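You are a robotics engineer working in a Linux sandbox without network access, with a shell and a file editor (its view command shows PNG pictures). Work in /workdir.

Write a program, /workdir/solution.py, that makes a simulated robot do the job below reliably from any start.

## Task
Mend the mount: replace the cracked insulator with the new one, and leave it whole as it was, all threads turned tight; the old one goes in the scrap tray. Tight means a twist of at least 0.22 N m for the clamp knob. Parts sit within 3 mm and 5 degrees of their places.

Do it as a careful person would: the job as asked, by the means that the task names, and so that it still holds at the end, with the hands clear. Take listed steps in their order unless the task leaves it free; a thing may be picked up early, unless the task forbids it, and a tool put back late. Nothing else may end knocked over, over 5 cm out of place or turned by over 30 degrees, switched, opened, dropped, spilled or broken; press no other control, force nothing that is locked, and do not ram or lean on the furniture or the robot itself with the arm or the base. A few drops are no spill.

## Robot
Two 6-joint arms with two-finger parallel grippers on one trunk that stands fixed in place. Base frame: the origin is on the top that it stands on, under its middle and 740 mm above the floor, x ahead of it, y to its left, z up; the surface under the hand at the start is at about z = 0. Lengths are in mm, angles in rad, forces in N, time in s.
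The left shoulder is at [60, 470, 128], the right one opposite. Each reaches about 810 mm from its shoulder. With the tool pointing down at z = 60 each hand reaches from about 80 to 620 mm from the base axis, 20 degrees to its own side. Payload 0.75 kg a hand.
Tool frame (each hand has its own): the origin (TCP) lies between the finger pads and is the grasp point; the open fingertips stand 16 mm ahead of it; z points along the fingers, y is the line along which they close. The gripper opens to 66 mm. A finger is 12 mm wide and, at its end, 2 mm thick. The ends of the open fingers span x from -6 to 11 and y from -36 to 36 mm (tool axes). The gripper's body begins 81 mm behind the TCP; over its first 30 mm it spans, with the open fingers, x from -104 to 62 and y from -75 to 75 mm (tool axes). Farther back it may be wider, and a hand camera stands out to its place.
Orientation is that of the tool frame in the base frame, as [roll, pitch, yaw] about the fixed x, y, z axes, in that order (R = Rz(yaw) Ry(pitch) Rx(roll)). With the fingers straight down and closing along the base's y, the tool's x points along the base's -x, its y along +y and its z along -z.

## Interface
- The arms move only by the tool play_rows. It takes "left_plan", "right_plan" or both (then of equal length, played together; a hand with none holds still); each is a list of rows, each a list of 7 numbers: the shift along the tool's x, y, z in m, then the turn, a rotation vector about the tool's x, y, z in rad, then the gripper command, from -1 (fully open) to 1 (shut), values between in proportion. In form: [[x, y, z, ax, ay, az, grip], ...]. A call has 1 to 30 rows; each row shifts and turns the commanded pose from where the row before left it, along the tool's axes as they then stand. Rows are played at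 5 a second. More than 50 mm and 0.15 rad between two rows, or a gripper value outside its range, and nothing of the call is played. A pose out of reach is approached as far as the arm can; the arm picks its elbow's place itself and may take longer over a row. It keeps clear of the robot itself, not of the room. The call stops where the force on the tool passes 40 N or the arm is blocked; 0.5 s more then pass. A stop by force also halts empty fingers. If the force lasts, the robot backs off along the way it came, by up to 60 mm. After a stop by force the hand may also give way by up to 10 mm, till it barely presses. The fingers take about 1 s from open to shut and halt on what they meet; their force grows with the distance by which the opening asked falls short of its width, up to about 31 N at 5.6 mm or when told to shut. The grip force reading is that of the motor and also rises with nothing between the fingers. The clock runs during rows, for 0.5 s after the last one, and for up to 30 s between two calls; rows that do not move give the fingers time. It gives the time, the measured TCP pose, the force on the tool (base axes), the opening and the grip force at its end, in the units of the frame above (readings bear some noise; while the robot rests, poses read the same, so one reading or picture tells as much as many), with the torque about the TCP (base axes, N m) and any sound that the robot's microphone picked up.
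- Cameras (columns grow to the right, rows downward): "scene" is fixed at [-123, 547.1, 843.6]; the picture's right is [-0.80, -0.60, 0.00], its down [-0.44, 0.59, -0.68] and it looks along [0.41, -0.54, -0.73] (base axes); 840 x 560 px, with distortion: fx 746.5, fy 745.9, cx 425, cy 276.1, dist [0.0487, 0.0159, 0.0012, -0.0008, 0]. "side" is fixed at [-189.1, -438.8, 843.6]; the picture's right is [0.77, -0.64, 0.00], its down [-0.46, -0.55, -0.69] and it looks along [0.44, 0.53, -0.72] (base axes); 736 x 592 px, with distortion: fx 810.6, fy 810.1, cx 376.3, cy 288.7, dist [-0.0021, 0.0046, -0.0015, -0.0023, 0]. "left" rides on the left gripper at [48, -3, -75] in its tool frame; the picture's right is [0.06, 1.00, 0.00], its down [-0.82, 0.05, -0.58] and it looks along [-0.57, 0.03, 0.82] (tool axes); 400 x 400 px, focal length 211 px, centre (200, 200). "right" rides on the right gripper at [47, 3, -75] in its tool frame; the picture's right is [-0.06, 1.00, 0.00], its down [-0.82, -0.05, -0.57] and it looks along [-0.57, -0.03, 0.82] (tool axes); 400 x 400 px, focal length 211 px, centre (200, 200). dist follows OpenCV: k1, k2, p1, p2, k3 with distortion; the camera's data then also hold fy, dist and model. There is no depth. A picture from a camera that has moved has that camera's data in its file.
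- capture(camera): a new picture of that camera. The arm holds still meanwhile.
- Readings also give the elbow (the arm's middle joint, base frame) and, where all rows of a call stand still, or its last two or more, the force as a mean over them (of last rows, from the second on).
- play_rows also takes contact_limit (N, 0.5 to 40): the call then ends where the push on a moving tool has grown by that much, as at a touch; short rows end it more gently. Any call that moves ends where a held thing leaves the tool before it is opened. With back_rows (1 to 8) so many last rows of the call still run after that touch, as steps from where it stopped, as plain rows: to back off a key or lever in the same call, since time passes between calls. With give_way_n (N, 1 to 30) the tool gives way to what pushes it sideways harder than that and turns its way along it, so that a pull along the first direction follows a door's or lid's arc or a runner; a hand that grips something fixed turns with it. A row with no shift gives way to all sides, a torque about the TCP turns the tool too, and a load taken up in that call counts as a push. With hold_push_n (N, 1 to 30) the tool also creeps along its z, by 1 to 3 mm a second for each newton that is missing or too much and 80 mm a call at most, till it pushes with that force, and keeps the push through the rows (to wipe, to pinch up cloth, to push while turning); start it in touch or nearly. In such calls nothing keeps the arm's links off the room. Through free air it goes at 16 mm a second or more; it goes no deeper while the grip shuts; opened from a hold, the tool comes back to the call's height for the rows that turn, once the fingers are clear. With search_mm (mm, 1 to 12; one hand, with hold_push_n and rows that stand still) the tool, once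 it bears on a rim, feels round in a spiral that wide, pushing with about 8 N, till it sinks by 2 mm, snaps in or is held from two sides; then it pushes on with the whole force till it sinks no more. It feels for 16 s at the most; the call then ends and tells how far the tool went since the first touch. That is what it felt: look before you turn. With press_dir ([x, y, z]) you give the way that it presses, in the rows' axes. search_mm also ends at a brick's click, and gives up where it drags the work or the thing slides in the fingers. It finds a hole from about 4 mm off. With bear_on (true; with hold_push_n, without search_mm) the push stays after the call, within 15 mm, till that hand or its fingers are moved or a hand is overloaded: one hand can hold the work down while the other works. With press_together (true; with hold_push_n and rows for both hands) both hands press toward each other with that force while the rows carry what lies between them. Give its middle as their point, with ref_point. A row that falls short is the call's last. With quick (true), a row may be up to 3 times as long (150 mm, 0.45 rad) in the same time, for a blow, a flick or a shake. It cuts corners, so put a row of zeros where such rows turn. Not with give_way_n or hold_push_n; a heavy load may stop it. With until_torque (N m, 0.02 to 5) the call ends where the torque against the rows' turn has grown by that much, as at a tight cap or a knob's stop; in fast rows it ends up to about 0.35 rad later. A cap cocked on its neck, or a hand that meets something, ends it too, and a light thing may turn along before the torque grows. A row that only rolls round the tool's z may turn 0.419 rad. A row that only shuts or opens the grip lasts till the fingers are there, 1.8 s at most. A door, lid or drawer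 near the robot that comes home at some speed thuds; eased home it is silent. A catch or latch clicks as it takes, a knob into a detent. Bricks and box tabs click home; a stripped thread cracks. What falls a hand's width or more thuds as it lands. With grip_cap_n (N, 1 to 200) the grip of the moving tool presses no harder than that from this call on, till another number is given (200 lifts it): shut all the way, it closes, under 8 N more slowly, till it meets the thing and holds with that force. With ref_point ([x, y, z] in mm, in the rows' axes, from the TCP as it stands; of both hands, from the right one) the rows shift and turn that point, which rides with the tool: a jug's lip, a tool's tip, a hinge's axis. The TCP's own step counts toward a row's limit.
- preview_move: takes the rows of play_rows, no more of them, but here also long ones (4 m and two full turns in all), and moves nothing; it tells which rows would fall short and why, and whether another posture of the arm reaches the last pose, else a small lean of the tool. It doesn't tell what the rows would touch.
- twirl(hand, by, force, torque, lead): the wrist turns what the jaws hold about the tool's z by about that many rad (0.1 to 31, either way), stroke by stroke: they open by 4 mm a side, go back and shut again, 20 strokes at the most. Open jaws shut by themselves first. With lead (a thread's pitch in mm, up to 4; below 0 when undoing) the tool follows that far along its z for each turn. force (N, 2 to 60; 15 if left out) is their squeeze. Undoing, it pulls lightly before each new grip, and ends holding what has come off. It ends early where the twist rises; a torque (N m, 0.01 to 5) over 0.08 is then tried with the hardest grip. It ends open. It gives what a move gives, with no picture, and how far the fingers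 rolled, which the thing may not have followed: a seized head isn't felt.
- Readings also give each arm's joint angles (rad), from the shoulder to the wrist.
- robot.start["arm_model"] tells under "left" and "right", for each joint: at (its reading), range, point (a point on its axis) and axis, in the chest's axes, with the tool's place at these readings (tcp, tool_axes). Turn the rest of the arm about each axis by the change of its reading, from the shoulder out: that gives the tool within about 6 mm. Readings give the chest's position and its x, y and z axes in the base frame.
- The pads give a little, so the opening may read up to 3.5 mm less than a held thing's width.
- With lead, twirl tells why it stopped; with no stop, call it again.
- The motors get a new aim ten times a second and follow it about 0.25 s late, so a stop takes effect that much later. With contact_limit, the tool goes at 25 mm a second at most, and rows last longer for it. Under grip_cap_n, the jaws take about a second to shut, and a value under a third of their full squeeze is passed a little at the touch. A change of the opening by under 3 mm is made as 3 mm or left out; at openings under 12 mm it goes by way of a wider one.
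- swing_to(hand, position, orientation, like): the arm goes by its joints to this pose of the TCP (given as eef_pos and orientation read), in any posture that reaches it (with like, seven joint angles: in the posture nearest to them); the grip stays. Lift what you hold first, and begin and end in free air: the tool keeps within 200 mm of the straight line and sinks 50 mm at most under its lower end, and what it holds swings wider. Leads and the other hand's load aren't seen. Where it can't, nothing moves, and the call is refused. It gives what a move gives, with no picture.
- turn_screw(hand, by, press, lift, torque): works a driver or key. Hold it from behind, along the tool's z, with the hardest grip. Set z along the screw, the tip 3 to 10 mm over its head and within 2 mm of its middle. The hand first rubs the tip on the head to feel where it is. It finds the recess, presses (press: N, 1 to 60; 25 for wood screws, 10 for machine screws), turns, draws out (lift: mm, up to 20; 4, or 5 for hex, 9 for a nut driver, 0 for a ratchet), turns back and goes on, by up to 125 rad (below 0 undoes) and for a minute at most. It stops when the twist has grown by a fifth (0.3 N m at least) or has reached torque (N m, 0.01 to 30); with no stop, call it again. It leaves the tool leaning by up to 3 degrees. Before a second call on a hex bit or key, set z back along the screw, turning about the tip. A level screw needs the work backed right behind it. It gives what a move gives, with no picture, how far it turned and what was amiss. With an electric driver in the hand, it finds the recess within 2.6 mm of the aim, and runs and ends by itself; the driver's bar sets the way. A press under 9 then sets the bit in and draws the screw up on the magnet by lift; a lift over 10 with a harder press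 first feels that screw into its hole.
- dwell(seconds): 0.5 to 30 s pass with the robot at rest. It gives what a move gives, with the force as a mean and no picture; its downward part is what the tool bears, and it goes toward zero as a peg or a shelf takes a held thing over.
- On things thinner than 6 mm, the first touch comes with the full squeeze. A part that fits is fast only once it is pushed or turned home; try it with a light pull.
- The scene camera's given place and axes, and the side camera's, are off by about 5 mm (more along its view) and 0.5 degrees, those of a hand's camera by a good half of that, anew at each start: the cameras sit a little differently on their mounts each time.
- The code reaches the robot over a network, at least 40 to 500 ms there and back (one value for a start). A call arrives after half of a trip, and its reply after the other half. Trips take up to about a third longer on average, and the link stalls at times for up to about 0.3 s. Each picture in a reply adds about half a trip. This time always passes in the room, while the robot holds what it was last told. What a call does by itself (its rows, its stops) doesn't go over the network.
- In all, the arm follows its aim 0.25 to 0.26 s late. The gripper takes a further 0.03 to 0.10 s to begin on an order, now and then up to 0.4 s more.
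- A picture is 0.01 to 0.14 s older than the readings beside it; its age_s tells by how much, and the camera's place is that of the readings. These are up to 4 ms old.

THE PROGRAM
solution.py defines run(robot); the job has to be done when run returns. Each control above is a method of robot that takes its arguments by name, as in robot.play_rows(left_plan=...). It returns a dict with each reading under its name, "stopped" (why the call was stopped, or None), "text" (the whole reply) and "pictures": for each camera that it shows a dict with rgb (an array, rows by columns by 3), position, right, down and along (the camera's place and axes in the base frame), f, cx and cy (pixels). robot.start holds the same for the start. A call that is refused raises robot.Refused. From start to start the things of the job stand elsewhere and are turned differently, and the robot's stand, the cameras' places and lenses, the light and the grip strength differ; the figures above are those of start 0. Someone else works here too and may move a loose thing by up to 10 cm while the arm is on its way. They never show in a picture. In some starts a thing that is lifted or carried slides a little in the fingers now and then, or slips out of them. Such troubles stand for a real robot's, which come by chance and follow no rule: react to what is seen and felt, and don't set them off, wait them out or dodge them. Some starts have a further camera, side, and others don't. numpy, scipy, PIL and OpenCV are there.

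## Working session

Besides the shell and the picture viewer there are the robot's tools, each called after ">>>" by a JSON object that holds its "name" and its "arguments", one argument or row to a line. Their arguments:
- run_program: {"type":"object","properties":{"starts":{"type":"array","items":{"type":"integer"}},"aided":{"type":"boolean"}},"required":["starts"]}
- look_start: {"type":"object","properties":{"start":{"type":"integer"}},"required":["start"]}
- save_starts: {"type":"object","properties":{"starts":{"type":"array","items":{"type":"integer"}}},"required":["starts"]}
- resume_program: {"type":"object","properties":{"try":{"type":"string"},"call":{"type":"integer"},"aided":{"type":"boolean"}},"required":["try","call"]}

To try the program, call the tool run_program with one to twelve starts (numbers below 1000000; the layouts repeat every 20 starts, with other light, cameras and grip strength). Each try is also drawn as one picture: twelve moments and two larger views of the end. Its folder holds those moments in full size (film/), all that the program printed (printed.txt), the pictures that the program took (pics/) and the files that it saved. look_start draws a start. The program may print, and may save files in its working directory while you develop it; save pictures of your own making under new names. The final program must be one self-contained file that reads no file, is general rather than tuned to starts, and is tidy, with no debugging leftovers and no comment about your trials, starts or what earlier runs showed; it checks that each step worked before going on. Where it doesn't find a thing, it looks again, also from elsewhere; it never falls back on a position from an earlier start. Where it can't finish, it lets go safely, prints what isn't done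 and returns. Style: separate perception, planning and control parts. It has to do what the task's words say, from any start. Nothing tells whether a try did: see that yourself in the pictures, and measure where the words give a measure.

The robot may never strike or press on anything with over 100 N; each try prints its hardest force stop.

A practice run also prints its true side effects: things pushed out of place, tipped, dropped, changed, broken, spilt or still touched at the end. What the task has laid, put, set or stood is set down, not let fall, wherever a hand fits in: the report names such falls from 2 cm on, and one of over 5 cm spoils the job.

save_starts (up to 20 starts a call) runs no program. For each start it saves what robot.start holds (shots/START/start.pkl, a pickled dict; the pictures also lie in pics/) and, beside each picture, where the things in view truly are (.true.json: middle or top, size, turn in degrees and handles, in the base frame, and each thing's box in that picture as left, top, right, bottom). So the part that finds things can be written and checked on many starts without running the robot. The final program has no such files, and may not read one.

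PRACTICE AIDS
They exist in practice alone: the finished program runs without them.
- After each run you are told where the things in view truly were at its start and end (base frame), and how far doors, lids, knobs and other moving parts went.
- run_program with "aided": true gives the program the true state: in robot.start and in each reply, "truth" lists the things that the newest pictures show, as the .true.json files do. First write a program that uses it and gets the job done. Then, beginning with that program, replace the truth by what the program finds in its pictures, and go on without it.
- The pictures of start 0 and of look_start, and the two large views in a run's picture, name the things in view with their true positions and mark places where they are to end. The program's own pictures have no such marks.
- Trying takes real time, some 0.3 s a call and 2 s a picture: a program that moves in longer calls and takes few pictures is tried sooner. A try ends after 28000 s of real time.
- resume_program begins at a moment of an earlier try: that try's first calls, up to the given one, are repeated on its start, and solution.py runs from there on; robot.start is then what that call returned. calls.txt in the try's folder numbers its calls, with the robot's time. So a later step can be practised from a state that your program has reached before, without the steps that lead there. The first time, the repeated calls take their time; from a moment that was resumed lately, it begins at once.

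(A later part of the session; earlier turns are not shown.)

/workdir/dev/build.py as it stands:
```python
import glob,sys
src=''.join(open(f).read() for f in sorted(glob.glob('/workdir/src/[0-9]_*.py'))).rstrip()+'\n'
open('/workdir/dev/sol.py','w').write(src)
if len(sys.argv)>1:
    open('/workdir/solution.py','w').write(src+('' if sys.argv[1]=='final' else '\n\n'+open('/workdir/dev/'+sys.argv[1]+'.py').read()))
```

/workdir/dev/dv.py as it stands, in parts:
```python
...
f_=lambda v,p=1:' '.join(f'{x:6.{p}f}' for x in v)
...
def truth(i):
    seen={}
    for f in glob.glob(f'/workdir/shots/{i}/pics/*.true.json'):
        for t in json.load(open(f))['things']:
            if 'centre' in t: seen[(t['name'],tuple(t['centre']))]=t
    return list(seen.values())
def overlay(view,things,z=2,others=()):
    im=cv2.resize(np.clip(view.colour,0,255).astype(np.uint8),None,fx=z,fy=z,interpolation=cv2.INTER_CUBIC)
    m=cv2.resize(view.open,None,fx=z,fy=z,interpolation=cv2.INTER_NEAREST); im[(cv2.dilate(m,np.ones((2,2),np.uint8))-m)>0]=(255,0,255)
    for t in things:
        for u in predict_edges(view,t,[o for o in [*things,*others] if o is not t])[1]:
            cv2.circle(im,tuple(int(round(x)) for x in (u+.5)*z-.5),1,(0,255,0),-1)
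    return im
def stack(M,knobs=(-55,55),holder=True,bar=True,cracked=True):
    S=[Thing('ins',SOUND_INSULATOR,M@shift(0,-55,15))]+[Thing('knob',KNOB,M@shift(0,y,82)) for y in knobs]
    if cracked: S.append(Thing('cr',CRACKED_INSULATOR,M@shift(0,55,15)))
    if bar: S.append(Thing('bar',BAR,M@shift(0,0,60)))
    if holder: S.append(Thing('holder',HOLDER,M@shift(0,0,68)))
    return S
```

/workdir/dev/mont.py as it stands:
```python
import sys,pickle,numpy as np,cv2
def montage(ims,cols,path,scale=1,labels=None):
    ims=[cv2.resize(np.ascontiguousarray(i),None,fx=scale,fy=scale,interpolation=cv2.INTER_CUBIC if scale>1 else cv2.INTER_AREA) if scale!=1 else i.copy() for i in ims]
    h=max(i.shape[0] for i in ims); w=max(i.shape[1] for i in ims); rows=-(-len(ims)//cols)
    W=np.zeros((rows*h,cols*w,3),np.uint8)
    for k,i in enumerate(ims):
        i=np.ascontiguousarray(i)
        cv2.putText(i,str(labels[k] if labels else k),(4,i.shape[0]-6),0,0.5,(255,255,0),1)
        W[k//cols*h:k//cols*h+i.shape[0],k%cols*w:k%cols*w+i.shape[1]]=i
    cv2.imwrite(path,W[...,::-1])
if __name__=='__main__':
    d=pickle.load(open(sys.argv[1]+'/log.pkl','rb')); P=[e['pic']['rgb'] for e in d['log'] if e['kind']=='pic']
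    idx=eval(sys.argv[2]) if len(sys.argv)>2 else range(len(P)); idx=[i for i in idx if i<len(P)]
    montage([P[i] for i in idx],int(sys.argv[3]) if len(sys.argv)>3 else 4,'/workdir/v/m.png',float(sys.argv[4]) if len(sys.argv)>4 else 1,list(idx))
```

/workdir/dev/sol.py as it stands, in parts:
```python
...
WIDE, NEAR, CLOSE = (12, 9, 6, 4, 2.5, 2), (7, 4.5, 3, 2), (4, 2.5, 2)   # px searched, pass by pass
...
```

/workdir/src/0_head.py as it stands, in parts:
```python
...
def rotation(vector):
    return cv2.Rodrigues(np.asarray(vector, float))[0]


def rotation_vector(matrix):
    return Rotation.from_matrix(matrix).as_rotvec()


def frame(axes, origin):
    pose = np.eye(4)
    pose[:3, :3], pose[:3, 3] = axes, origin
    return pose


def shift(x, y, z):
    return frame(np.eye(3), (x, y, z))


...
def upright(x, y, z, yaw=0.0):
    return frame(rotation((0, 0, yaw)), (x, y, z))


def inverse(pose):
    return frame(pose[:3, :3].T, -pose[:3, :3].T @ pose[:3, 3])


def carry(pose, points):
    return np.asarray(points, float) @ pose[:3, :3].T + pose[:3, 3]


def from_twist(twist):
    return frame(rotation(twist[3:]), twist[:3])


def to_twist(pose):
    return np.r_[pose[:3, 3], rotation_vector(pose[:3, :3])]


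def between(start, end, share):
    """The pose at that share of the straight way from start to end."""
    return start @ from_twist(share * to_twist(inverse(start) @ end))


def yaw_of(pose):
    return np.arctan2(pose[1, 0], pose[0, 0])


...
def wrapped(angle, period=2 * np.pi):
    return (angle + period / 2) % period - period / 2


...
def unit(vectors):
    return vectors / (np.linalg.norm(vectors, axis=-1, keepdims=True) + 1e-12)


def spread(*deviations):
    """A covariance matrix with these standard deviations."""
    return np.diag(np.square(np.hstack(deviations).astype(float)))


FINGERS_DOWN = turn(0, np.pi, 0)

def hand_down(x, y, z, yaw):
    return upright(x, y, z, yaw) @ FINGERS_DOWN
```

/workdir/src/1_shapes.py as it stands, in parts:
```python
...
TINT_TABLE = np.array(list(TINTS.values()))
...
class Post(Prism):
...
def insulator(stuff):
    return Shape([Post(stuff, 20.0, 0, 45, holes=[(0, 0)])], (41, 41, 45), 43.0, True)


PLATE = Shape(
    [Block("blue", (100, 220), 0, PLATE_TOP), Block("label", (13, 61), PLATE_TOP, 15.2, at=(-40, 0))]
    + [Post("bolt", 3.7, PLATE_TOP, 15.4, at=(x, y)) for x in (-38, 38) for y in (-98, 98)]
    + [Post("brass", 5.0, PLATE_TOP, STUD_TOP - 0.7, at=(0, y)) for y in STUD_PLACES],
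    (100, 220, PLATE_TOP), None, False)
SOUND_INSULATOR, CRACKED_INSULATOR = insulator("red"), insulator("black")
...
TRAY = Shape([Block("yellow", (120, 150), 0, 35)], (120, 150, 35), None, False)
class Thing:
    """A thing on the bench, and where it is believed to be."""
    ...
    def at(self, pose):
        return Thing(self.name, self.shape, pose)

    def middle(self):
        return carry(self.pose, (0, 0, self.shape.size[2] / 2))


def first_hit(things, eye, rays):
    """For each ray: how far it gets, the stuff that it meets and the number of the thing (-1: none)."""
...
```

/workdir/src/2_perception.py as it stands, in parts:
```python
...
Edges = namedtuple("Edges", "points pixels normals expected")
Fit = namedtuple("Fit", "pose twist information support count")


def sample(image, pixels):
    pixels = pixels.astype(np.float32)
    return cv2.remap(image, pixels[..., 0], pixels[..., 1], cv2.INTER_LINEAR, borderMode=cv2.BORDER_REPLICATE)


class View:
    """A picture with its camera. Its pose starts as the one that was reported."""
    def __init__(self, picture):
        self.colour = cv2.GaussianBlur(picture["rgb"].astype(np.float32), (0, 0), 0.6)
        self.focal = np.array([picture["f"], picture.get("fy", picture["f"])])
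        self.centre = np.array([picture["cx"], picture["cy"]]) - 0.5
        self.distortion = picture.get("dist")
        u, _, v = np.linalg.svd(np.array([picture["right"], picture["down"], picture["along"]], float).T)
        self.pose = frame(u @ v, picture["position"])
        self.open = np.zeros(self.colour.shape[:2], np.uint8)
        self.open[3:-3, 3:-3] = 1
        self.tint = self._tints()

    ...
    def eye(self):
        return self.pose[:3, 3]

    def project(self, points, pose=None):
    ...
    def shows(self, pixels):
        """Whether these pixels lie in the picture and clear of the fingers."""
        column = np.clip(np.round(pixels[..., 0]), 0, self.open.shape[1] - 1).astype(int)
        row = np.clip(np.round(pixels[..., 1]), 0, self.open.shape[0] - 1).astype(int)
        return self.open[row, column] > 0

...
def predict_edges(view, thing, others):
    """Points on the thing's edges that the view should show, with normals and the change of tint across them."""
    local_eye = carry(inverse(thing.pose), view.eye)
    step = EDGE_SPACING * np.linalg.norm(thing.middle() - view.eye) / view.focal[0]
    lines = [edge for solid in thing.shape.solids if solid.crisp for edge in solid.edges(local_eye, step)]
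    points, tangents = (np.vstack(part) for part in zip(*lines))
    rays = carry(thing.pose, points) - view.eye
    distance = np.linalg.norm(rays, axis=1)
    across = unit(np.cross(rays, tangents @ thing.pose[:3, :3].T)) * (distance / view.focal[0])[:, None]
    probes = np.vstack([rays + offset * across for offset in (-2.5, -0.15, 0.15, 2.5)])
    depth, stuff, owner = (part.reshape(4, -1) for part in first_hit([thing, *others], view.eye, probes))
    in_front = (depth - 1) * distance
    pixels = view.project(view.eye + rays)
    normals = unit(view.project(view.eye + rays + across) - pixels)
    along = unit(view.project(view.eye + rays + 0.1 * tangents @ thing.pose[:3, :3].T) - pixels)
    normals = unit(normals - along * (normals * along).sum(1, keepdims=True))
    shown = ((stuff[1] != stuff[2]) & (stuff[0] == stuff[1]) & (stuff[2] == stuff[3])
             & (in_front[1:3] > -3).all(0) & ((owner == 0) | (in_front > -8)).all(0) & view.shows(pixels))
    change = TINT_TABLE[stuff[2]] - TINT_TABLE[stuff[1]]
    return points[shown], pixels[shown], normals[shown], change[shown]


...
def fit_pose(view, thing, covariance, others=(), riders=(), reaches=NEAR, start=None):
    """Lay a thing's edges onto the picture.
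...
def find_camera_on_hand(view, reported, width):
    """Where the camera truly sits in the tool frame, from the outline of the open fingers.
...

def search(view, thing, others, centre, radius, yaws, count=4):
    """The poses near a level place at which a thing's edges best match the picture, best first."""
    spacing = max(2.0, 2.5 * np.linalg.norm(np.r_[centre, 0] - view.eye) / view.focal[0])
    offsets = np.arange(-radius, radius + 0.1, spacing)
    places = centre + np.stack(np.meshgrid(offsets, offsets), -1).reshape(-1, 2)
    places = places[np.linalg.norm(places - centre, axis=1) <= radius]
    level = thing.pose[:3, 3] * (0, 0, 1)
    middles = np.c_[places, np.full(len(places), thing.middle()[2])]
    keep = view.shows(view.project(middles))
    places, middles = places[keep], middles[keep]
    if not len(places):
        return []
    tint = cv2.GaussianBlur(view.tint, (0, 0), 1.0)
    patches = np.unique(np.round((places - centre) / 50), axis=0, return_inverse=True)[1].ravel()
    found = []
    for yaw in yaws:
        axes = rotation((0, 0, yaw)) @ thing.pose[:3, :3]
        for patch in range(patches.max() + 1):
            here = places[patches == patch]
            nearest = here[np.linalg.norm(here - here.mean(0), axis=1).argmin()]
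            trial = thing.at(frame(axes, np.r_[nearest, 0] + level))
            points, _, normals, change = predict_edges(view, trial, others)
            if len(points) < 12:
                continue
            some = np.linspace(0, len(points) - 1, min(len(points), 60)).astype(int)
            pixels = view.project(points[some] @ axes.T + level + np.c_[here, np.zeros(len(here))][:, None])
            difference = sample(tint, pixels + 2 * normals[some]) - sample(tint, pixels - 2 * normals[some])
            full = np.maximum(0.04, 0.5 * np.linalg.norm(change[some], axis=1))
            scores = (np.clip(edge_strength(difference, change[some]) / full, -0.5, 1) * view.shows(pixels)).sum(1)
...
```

View /workdir/v/m.png

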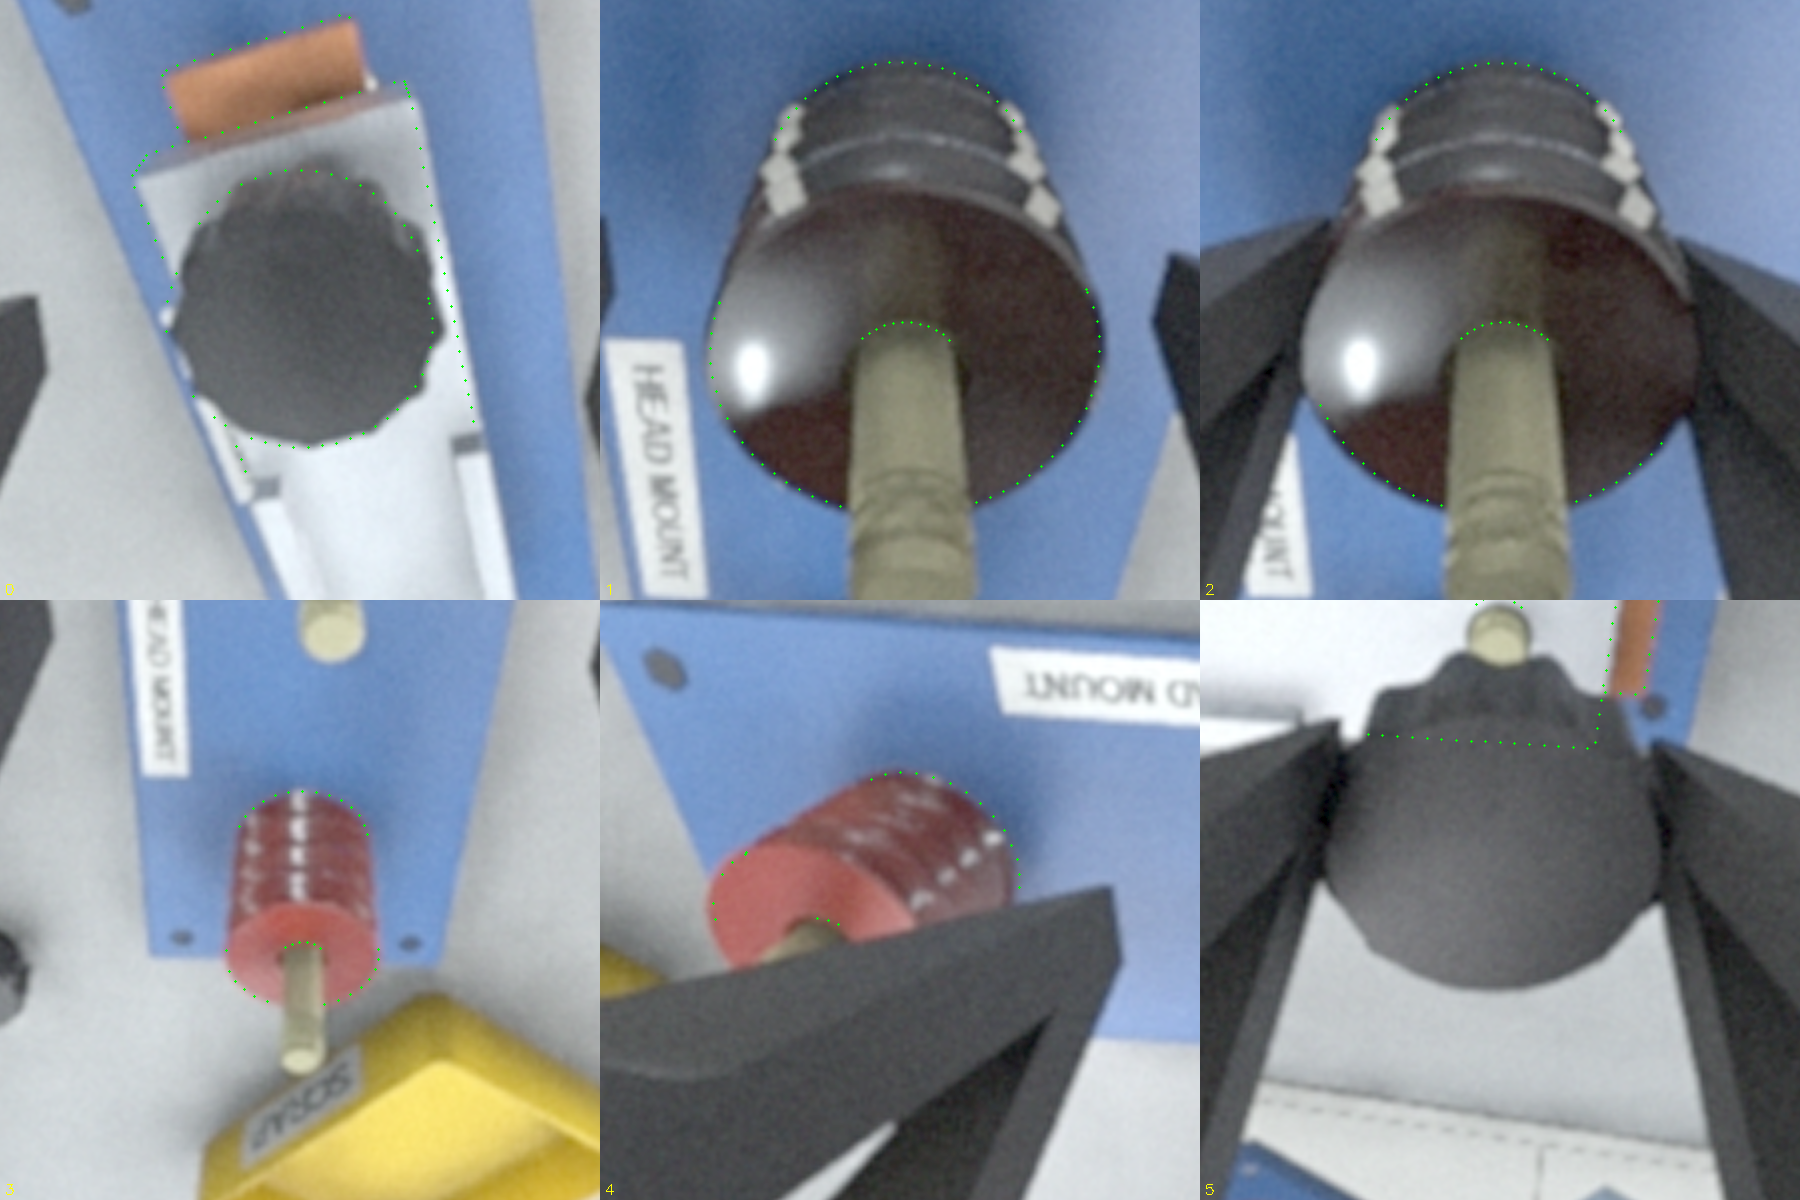

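```bash
cd /workdir; python - <<'E'
import re
p='src/0_head.py'; s=open(p).read()
s=s.replace('''def hand_down(x, y, z, yaw):
    return upright(x, y, z, yaw) @ FINGERS_DOWN
''','''def hand_down(x, y, z, yaw):
    return upright(x, y, z, yaw) @ FINGERS_DOWN


def hand_yaw(pose):
    """The yaw of a hand whose fingers close along a level line, however it is pitched."""
    return np.arctan2(-pose[0, 1], pose[1, 1])


def raised(pose, by):
    return shift(0, 0, by) @ pose


def at_height(pose, z):
    return raised(pose, z - pose[2, 3])


class Chain:
    """The joints of one arm, as the robot's own model has them."""

    REACH, NEAREST, MOST_SPIN = 585.0, 190.0, 2.85

    def __init__(self, model, chest):
        moving = [number for number, (low, high) in enumerate(model["range"]) if high > low]
        self.rest = np.array(model["at"])[moving]
        self.pivots = np.array(model["point"])[moving] + chest
        self.axes = unit(np.array(model["axis"])[moving])
        self.tool = frame(squared_up(model["tool_axes"]), np.array(model["tcp"]) + chest)
        self.shoulder = self.pivots[1]
        self.hand_length = np.linalg.norm(self.tool[:3, 3] - self.pivots[4])

    def forward(self, joints):
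        """The tool's pose, and how it moves with each joint."""
        pose, axes, pivots = np.eye(4), [], []
        for axis, pivot, angle in zip(self.axes, self.pivots, joints - self.rest):
            axes.append(pose[:3, :3] @ axis)
            pivots.append(carry(pose, pivot))
            turned = rotation(axis * angle)
            pose = pose @ frame(turned, pivot - turned @ pivot)
        pose = pose @ self.tool
        return pose, np.c_[np.cross(axes, pose[:3, 3] - pivots), axes].T

    def solve(self, goal):
        """The joint angles for a pose, with the elbow up and the wrist not flipped."""
        joints = self.rest.copy()
        joints[0] = self.bearing(goal[:3, 3]) * np.sign(self.axes[0, 2])
        joints[5] = -self.spin(goal[:3, 3], hand_yaw(goal)) * np.sign(self.axes[5] @ self.tool[:3, 2])
        for _ in range(40):
            pose, slopes = self.forward(joints)
            miss = np.r_[goal[:3, 3] - pose[:3, 3], rotation_vector(goal[:3, :3] @ pose[:3, :3].T)]
            step = np.linalg.lstsq(slopes, miss, rcond=None)[0]
            joints += step / max(1, abs(step).max() / 0.3)
            if abs(step).max() < 1e-4:
                break
        return joints

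    def bearing(self, points):
        return np.arctan2(points[..., 1] - self.shoulder[1], points[..., 0] - self.shoulder[0])

    def spin(self, points, yaw):
        """How far the last joint has to roll for a hand at these points to have this yaw."""
        return wrapped(yaw - self.bearing(points))

    def slack(self, points, fingers=(0, 0, -1)):
        """How far within the arm's reach these places of the TCP are; below 0 they are out of it."""
        wrist = points - self.hand_length * np.asarray(fingers) - self.shoulder
        return np.minimum(self.REACH - np.linalg.norm(wrist, axis=-1),
                          np.linalg.norm(wrist[..., :2], axis=-1) - self.NEAREST)
''')
s=s.replace('''def frame(axes, origin):''','''def squared_up(axes):
    """The rotation whose columns are nearest to these three axes."""
    u, _, v = np.linalg.svd(np.array(axes, float).T)
    return u @ v


def frame(axes, origin):''')
open(p,'w').write(s)
p='src/2_perception.py'; s=open(p).read()
s=s.replace('''        u, _, v = np.linalg.svd(np.array([picture["right"], picture["down"], picture["along"]], float).T)
        self.pose = frame(u @ v, picture["position"])
''','''        self.pose = frame(squared_up([picture["right"], picture["down"], picture["along"]]), picture["position"])
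''')
s=s.replace("(-2.5, -0.15, 0.15, 2.5)","(-2.5, -0.02, 0.02, 2.5)")
s=s.replace('''    keep = view.shows(view.project(middles))
    places, middles = places[keep], middles[keep]
    if not len(places):''','''    pixels = view.project(middles)
    coloured = resembles(view.tint, thing.shape.solids[0].stuff) & (view.open > 0)
    gaps = sample(cv2.distanceTransform((~coloured).astype(np.uint8), cv2.DIST_L2, 3), pixels[None])[0]
    gaps *= np.linalg.norm(middles - view.eye, axis=1) / view.focal[0]
    places = places[view.shows(pixels) & (gaps < 0.5 * thing.shape.size[0])]
    if not len(places):''')
s=s.replace('''def search(view, thing''','''def resembles(tints, stuff):
    """Whether each tint could be that of the stuff, in any light."""
    expected = TINT_TABLE[stuff]
    full, chroma = np.linalg.norm(expected[..., :2], axis=-1), np.linalg.norm(tints[..., :2], axis=-1)
    along = (tints[..., :2] * unit(expected[..., :2])).sum(-1)
    coloured = (along > 0.3 * full) & (along > 0.85 * chroma)
    grey = (chroma < 0.1) & ((tints[..., 2] < -0.1) == (expected[..., 2] < -0.1))
    return np.where(full > 0.15, coloured, grey)


def colour_match(view, thing, others):
    """The share of a thing's visible surface that has its colour."""
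    grid = np.mgrid[-0.4:0.41:0.1, -0.4:0.41:0.1, 0.2:0.81:0.3].reshape(3, -1).T
    points = carry(thing.pose, grid * thing.shape.size)
    _, stuff, owner = first_hit([thing, *others], view.eye, points - view.eye)
    pixels = view.project(points)
    seen = (owner == 0) & view.shows(pixels)
    return (resembles(sample(view.tint, pixels[None])[0], stuff) & seen).sum() / max(1, seen.sum())


def search(view, thing''')
s+='''def judge(view, thing, fit, others):
    """From 0 to 1, how surely the picture shows the thing at its fitted pose."""
    return fit.support * min(1, fit.count / 25) * min(1, 2 * colour_match(view, thing.at(fit.pose), others))


def recognise(view, thing, others, centre, radius, yaws, covariance):
    """The likeliest pose of a thing within the radius of a level place, and how sure that is."""
    best = Sighting(thing.pose, 0.0)
    for pose in search(view, thing, others, centre, radius, yaws):
        fit = fit_pose(view, thing.at(pose), covariance, others)
        best = max(best, Sighting(fit.pose, judge(view, thing, fit, others)), key=lambda sighting: sighting.score)
    return best


def triangulate(first, second):
    """Points of the room that two pictures of a hand camera both show as corners."""
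    greys = [view.colour.mean(2) for view in (first, second)]
    inner = cv2.erode(first.open, np.ones((11, 11), np.uint8))
    corners = cv2.goodFeaturesToTrack(greys[0], 500, 0.01, 6, mask=inner)
    if corners is None:
        return np.zeros((0, 3))
    patch = np.mgrid[-5:6, -5:6].reshape(2, -1).T
    depths = 1 / np.linspace(1 / 900, 1 / 120, 200)
    points = []
    for pixels in corners + patch:
        rays = np.c_[(pixels - first.centre) / first.focal, np.ones(len(patch))]
        tried = carry(first.pose, depths[:, None, None] * rays)
        seen = second.project(tried)
        own, other = sample(greys[0], pixels[None]), sample(greys[1], seen)
        likeness = unit(other - other.mean(1, keepdims=True)) @ unit(own - own.mean())[0] * second.shows(seen).all(1)
        best = likeness.argmax()
        rivals = likeness[abs(np.arange(len(depths)) - best) > 8]
        if likeness[best] > max(0.85, rivals.max() + 0.1) and 0 < best < len(depths) - 1:
            points.append(tried[best].mean(0))
    points = np.reshape(points, (-1, 3))
    return points[(np.linalg.norm(points[:, None] - points, axis=-1) < 45).sum(1) >= 4]


class HandEye:
    """Where a hand and its camera truly are for given joint readings.

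    A Kalman filter learns the errors from pictures of the mount, which is fixed. They are: the arm's stand,
    the zeros of its joints, a sag that changes as it moves, and the camera's seat on the hand.
    """

    STAND, ZEROS, SAG, CAMERA = (slice(start, start + 6) for start in (0, 6, 12, 18))
    SAG_SPREAD = spread([1.2] * 3, [0.005] * 3)
    PICTURE_SPREAD = spread([0.15] * 3, [0.0015] * 3)

    def __init__(self, chain, reported_camera):
        self.chain, self.reported_camera = chain, reported_camera
        self.errors = np.zeros(24)
        self.covariance = spread([8, 8, 1.5, 0.003, 0.003, 0.015], [0.012, 0.012, 0.017, 0.035, 0.035, 0.07],
                                 np.zeros(6), [2, 2, 4], [0.005] * 3)
        self.covariance[self.SAG, self.SAG] = self.SAG_SPREAD
        self.knows_fingers = False

    def _stand(self, errors):
        return shift(*self.chain.shoulder) @ from_twist(errors[self.STAND]) @ shift(*-self.chain.shoulder)

    def tool(self, joints, errors=None):
        errors = self.errors if errors is None else errors
        return nudged(self._stand(errors) @ self.chain.forward(joints + errors[self.ZEROS])[0], errors[self.SAG])

    def camera_on_hand(self, errors=None):
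        return self.reported_camera @ from_twist((self.errors if errors is None else errors)[self.CAMERA])

    def camera(self, joints, errors=None):
        return self.tool(joints, errors) @ self.camera_on_hand(errors)

    def joints_for(self, goal):
        unsagged = nudged(goal, -self.errors[self.SAG])
        return self.chain.solve(inverse(self._stand(self.errors)) @ unsagged) - self.errors[self.ZEROS]

    def moved(self, distance):
        kept = np.exp(-distance / 800)
        self.errors[self.SAG] *= kept
        self.covariance[self.SAG] *= kept
        self.covariance[:, self.SAG] *= kept
        self.covariance[self.SAG, self.SAG] += (1 - kept ** 2) * self.SAG_SPREAD

    def learn_fingers(self, view, width):
        found = find_camera_on_hand(view, self.reported_camera, width)
        if found:
            slopes = np.eye(24)[self.CAMERA]
            gain = self.covariance @ slopes.T @ np.linalg.inv(slopes @ self.covariance @ slopes.T + found[1])
            self.errors += gain @ (to_twist(inverse(self.reported_camera) @ found[0]) - slopes @ self.errors)
            self.covariance -= gain @ slopes @ self.covariance
            self.knows_fingers = True

    def _slopes(self, joints, pose):
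        """How each error would seem to move a thing at this pose, in the thing's axes."""
        believed = inverse(pose) @ self.camera(joints)
        return np.array([to_twist(believed @ inverse(self.camera(joints, self.errors + nudge)) @ pose) / 1e-4
                         for nudge in 1e-4 * np.eye(24)]).T

    def leeway(self, joints, pose):
        """The covariance of where a thing at this pose may seem to be."""
        slopes = self._slopes(joints, pose)
        return slopes @ self.covariance @ slopes.T + self.PICTURE_SPREAD

    def learn(self, joints, pose, fit):
        """Take in the fit of a fixed thing that was made with its leeway."""
        link, leeway = self.covariance @ self._slopes(joints, pose).T, self.leeway(joints, pose)
        self.errors += link @ np.linalg.solve(leeway, fit.twist)
        self.covariance -= link @ fit.information @ np.linalg.solve(np.eye(6) + leeway @ fit.information, link.T)
        self.covariance = (self.covariance + self.covariance.T) / 2


'''
s=s.replace('''Fit = namedtuple("Fit", "pose twist information support count")
''','''Fit = namedtuple("Fit", "pose twist information support count")
Sighting = namedtuple("Sighting", "pose score")
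''')
open(p,'w').write(s)
p='src/0_head.py'; s=open(p).read()
s=s.replace('''def between(start''','''def nudged(pose, twist):
    """The pose shifted and turned about its own origin, along the base axes."""
    return frame(rotation(twist[3:]) @ pose[:3, :3], pose[:3, 3] + twist[:3])


def between(start''')
s=s.rstrip()+'\n\n\n'
open(p,'w').write(s)
p='src/1_shapes.py'; s=open(p).read(); s=s.replace('Post(stuff, 20.0,','Post(stuff, 20.3,').rstrip()+'\n\n\n'; open(p,'w').write(s)
E
python dev/build.py; cat > dev/t3.py <<'E'
from dv import *
import sys
for i in eval(sys.argv[1]):
    T=truth(i)+truth((i+20)%40); s=pickle.load(open(f'/workdir/shots/{i}/start.pkl','rb'))
    g=lambda n:[t for t in T if t['name']==n]
    tm=np.array(g('copper feed bar')[0]['centre'][:2]); ts=np.array([t for t in g('insulator') if t['centre'][2]<30][0]['centre'][:2]); tt=np.array(g('scrap tray')[0]['centre'][:2]) if g('scrap tray') else np.zeros(2)
    for cam in ('scene','side'):
        if cam not in s['pictures']: continue
        v=View(s['pictures'][cam]); t0=time.time()
        r=recognise(v,Thing('p',PLATE,np.eye(4)),[],np.array([200.,0]),350,np.arange(0,np.pi,np.pi/24),spread([6,6,.5],[.003,.003,.08])); t1=time.time()
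        O=[Thing('p',PLATE,r.pose)]+stack(r.pose)
        q=recognise(v,Thing('p',SOUND_INSULATOR,np.eye(4)),O,np.array([150.,0]),450,[0],spread([6,6,.5],[.003,.003,.001])); t2=time.time()
        w=recognise(v,Thing('p',TRAY,np.eye(4)),O,np.array([150.,0]),450,np.arange(0,np.pi,np.pi/18),spread([6,6,.5],[.003,.003,.08])); t3=time.time()
        print(i,cam[:4],'M',f_(r.pose[:2,3]-tm,0),'%5.1f'%np.degrees(wrapped(yaw_of(r.pose),np.pi)),'%.2f %.1fs'%(r.score,t1-t0),'| S',f_(q.pose[:2,3]-ts,0),'%.2f %.1fs'%(q.score,t2-t1),'| T',f_(w.pose[:2,3]-tt,0),'%.2f %.1fs'%(w.score,t3-t2),flush=True)
E
export OMP_NUM_THREADS=1; python dev/t3.py "range(0,10)" > /tmp/a & python dev/t3.py "range(10,20)" > /tmp/b; wait; cat /tmp/a /tmp/b
```

```text
Traceback (most recent call last):
  File "/workdir/dev/t3.py", line 12, in <module>
    q=recognise(v,Thing('p',SOUND_INSULATOR,np.eye(4)),O,np.array([150.,0]),450,[0],spread([6,6,.5],[.003,.003,.001])); t2=time.time()
  File "/workdir/dev/sol.py", line 613, in recognise
    for pose in search(view, thing, others, centre, radius, yaws):
                ~~~~~~^^^^^^^^^^^^^^^^^^^^^^^^^^^^^^^^^^^^^^^^^^^
  File "/workdir/dev/sol.py", line 575, in search
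    gaps = sample(cv2.distanceTransform((~coloured).astype(np.uint8), cv2.DIST_L2, 3), pixels[None])[0]
           ~~~~~~^^^^^^^^^^^^^^^^^^^^^^^^^^^^^^^^^^^^^^^^^^^^^^^^^^^^^^^^^^^^^^^^^^^^^^^^^^^^^^^^^^^
  File "/workdir/dev/sol.py", line 365, in sample
    return cv2.remap(image, pixels[..., 0], pixels[..., 1], cv2.INTER_LINEAR, borderMode=cv2.BORDER_REPLICATE)
           ~~~~~~~~~^^^^^^^^^^^^^^^^^^^^^^^^^^^^^^^^^^^^^^^^^^^^^^^^^^^^^^^^^^^^^^^^^^^^^^^^^^^^^^^^^^^^^^^^^^
cv2.error: OpenCV(4.12.0) /io/opencv/modules/imgproc/src/imgwarp.cpp:1713: error: (-215:Assertion failed) dst.cols < SHRT_MAX && dst.rows < SHRT_MAX && src.cols < SHRT_MAX && src.rows < SHRT_MAX in function 'remap'

Traceback (most recent call last):
  File "/workdir/dev/t3.py", line 12, in <module>
    q=recognise(v,Thing('p',SOUND_INSULATOR,np.eye(4)),O,np.array([150.,0]),450,[0],spread([6,6,.5],[.003,.003,.001])); t2=time.time()
  File "/workdir/dev/sol.py", line 613, in recognise
    for pose in search(view, thing, others, centre, radius, yaws):
                ~~~~~~^^^^^^^^^^^^^^^^^^^^^^^^^^^^^^^^^^^^^^^^^^^
  File "/workdir/dev/sol.py", line 575, in search
    gaps = sample(cv2.distanceTransform((~coloured).astype(np.uint8), cv2.DIST_L2, 3), pixels[None])[0]
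           ~~~~~~^^^^^^^^^^^^^^^^^^^^^^^^^^^^^^^^^^^^^^^^^^^^^^^^^^^^^^^^^^^^^^^^^^^^^^^^^^^^^^^^^^^
  File "/workdir/dev/sol.py", line 365, in sample
    return cv2.remap(image, pixels[..., 0], pixels[..., 1], cv2.INTER_LINEAR, borderMode=cv2.BORDER_REPLICATE)
           ~~~~~~~~~^^^^^^^^^^^^^^^^^^^^^^^^^^^^^^^^^^^^^^^^^^^^^^^^^^^^^^^^^^^^^^^^^^^^^^^^^^^^^^^^^^^^^^^^^^
cv2.error: OpenCV(4.12.0) /io/opencv/modules/imgproc/src/imgwarp.cpp:1713: error: (-215:Assertion failed) dst.cols < SHRT_MAX && dst.rows < SHRT_MAX && src.cols < SHRT_MAX && src.rows < SHRT_MAX in function 'remap'
```

```bash
cd /workdir; python - <<'E'
p='src/2_perception.py'; s=open(p).read()
s=s.replace('''def sample(image, pixels):''','''def nearest(image, pixels):
    column = np.clip(np.round(pixels[..., 0]), 0, image.shape[1] - 1).astype(int)
    row = np.clip(np.round(pixels[..., 1]), 0, image.shape[0] - 1).astype(int)
    return image[row, column]


def sample(image, pixels):''')
s=s.replace('''        column = np.clip(np.round(pixels[..., 0]), 0, self.open.shape[1] - 1).astype(int)
        row = np.clip(np.round(pixels[..., 1]), 0, self.open.shape[0] - 1).astype(int)
        return self.open[row, column] > 0''','''        return nearest(self.open, pixels) > 0''')
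s=s.replace("gaps = sample(cv2.distanceTransform((~coloured).astype(np.uint8), cv2.DIST_L2, 3), pixels[None])[0]","gaps = nearest(cv2.distanceTransform((~coloured).astype(np.uint8), cv2.DIST_L2, 3), pixels)")
s=s.replace("resembles(sample(view.tint, pixels[None])[0], stuff)","resembles(nearest(view.tint, pixels), stuff)")
s=s.replace("nearest = here[np.linalg","sample_place = here[np.linalg").replace("np.r_[nearest, 0]","np.r_[sample_place, 0]")
open(p,'w').write(s)
E
python dev/build.py; export OMP_NUM_THREADS=1; python dev/t3.py "range(0,10)" > /tmp/a & python dev/t3.py "range(10,20)" > /tmp/b; wait; cat /tmp/a /tmp/b
```

```text
0 scen M     -1      9   0.6 0.50 5.5s | S     -2      8 0.39 0.2s | T    -14     36 0.48 2.7s
0 side M      2     -5  -0.3 0.52 5.8s | S      2     -7 0.95 0.2s | T      6     -6 0.12 2.4s
1 scen M     15      4  -0.3 0.52 3.5s | S     15      4 0.83 0.1s | T     11      4 0.66 2.2s
1 side M     -2     -3  -0.1 0.42 3.8s | S     -1     -2 0.74 0.1s | T     -4     -3 0.66 1.6s
2 scen M     -6     -7   0.3 0.50 5.0s | S     -7     -7 1.00 0.2s | T     -3    -12 0.72 2.1s
2 side M      0      5  -0.1 0.55 5.5s | S     -0      5 0.77 0.2s | T     -1      4 0.66 2.8s
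3 scen M      4      6  -0.2 0.53 6.8s | S      3      6 0.98 0.2s | T    115   -161 0.58 2.3s
3 side M     -0     -2   0.4 0.52 8.6s | S     -2     -2 0.63 0.2s | T    113   -173 0.62 4.7s
4 scen M      1      2   0.3 0.53 5.9s | S    -12     11 0.31 0.1s | T      3      1 0.70 2.6s
4 side M     -9      1   0.0 0.51 4.4s | S    -11     -1 0.73 0.1s | T    -10      0 0.55 2.4s
5 scen M     -1     -4  -0.0 0.58 6.1s | S     -2     -4 1.00 0.2s | T     -1     -7 0.60 2.8s
5 side M      9     -6  -0.4 0.54 5.4s | S     -6      1 0.29 0.1s | T      5    -10 0.62 1.8s
6 scen M     -5     -6   0.3 0.62 3.6s | S     -7     -6 1.00 0.1s | T     -1     -9 0.57 1.8s
6 side M     -3     -3   0.0 0.44 6.1s | S     -4     -1 0.67 0.2s | T     -4     -1 0.70 2.7s
7 scen M      2      1   0.3 0.57 7.3s | S      0      2 0.69 0.2s | T     42     13 0.43 2.9s
7 side M      3     -7   0.3 0.56 5.4s | S      2     -7 0.67 0.1s | T      3    -12 0.59 2.0s
8 scen M     -8    -16  -0.3 0.60 6.2s | S     -7    -15 1.00 0.2s | T     -7    -17 0.54 3.0s
8 side M     -3     -7  -0.5 0.54 6.6s | S     -3     -8 0.87 0.2s | T     -7     -2 0.48 2.5s
9 scen M      5      3  -0.4 0.59 6.9s | S      7      4 1.00 0.2s | T      4      2 0.60 2.8s
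9 side M     10     -4  -0.0 0.56 7.9s | S     -2      4 0.44 0.2s | T      9     -7 0.85 4.7s
10 scen M     -5      6   0.2 0.57 4.7s | S    111   -129 0.36 0.2s | T     -3      7 0.55 5.5s
10 side M     -6     -0   0.1 0.53 4.1s | S     -6     -1 0.75 0.1s | T     -6     -3 0.62 2.8s
11 scen M     12     -5   0.2 0.51 3.9s | S     12     -5 1.00 0.1s | T     13     -9 0.55 1.7s
11 side M      4      4   0.1 0.57 4.2s | S      7      4 0.95 0.1s | T     24     16 0.46 5.6s
12 scen M      0      4  -0.2 0.56 5.2s | S      1      4 1.00 0.1s | T     -1      2 0.57 2.3s
12 side M      6      0  -0.1 0.53 6.2s | S      6     -1 0.79 0.2s | T      3      2 0.48 2.6s
13 scen M      4     15  -0.5 0.56 7.7s | S      4     15 1.00 0.2s | T     -1     17 0.52 2.0s
13 side M      5     -3   0.1 0.49 6.3s | S      5     -2 0.92 0.2s | T      6     -7 0.58 3.5s
14 scen M     -4    -10   0.4 0.50 5.2s | S     -5    -12 0.76 0.1s | T     -4     -9 0.67 1.7s
14 side M     -0     -3   0.2 0.57 6.9s | S     -1     -2 0.61 0.2s | T     -1     -5 0.66 3.6s
15 scen M     -3      3   0.6 0.46 6.3s | S     -5      3 0.90 0.2s | T     59    -10 0.04 1.8s
15 side M     -3     -1   0.0 0.53 6.6s | S    -16      5 0.37 0.2s | T     -7      4 0.54 2.9s
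16 scen M      6      0  -0.0 0.55 6.9s | S      5     -0 0.59 0.2s | T     12      2 0.51 2.0s
16 side M      9      0  -0.0 0.56 6.2s | S      9     -0 0.25 0.1s | T     12     -3 0.59 1.9s
17 scen M      0     -7  -0.1 0.53 5.4s | S     -1    -11 0.87 0.1s | T     -2     -6 0.61 1.7s
17 side M     -5      1   0.3 0.53 5.7s | S    181    -29 0.17 0.2s | T     -6     -3 0.74 2.5s
18 scen M      7     -7   0.0 0.56 6.0s | S      6     -6 0.94 0.2s | T      9    -10 0.68 2.8s
18 side M      4     -8  -0.6 0.52 6.7s | S      5     -9 0.70 0.2s | T     -0     -5 0.53 4.7s
19 scen M     -0     -3  -0.5 0.53 6.7s | S      0     -4 0.92 0.2s | T     36   -256 0.60 1.9s
19 side M     -8      5  -0.0 0.44 8.0s | S     -9      3 0.60 0.2s | T     26   -249 0.52 3.7s
```

```bash
cd /workdir; cat > dev/t4.py <<'E'
from dv import *
ims=[]
for i,cam in ((0,'scene'),(0,'side'),(7,'scene'),(11,'side'),(15,'scene'),(9,'side'),(5,'scene'),(13,'scene'),(10,'scene')):
    T=truth(i)+truth((i+20)%40); s=pickle.load(open(f'/workdir/shots/{i}/start.pkl','rb'))
    t=[t for t in T if t['name']=='scrap tray'][0]; v=View(s['pictures'][cam]); th=Thing('t',TRAY,upright(*t['centre'][:2],0,np.radians(t['yaw']+90)))
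    ft=fit_pose(v,th,spread([8,8,.5],[.003,.003,.01]),reaches=WIDE); z=3; im=overlay(v,[th.at(ft.pose)],z); c=v.project(th.middle())*z
    x,y=np.clip(c-280,0,None).astype(int); ims.append(im[y+60:y+500,x:x+560]); print(i,ft.support)
montage(ims,3,'/workdir/v/m.png')
E
python dev/t4.py
```

```text
0 0.4351851851851852
0 0.2426470588235294
7 0.40476190476190477
11 0.4262295081967213
15 0.25
9 0.8020833333333334
5 0.49056603773584906
13 0.5217391304347826
10 0.4365079365079365
```

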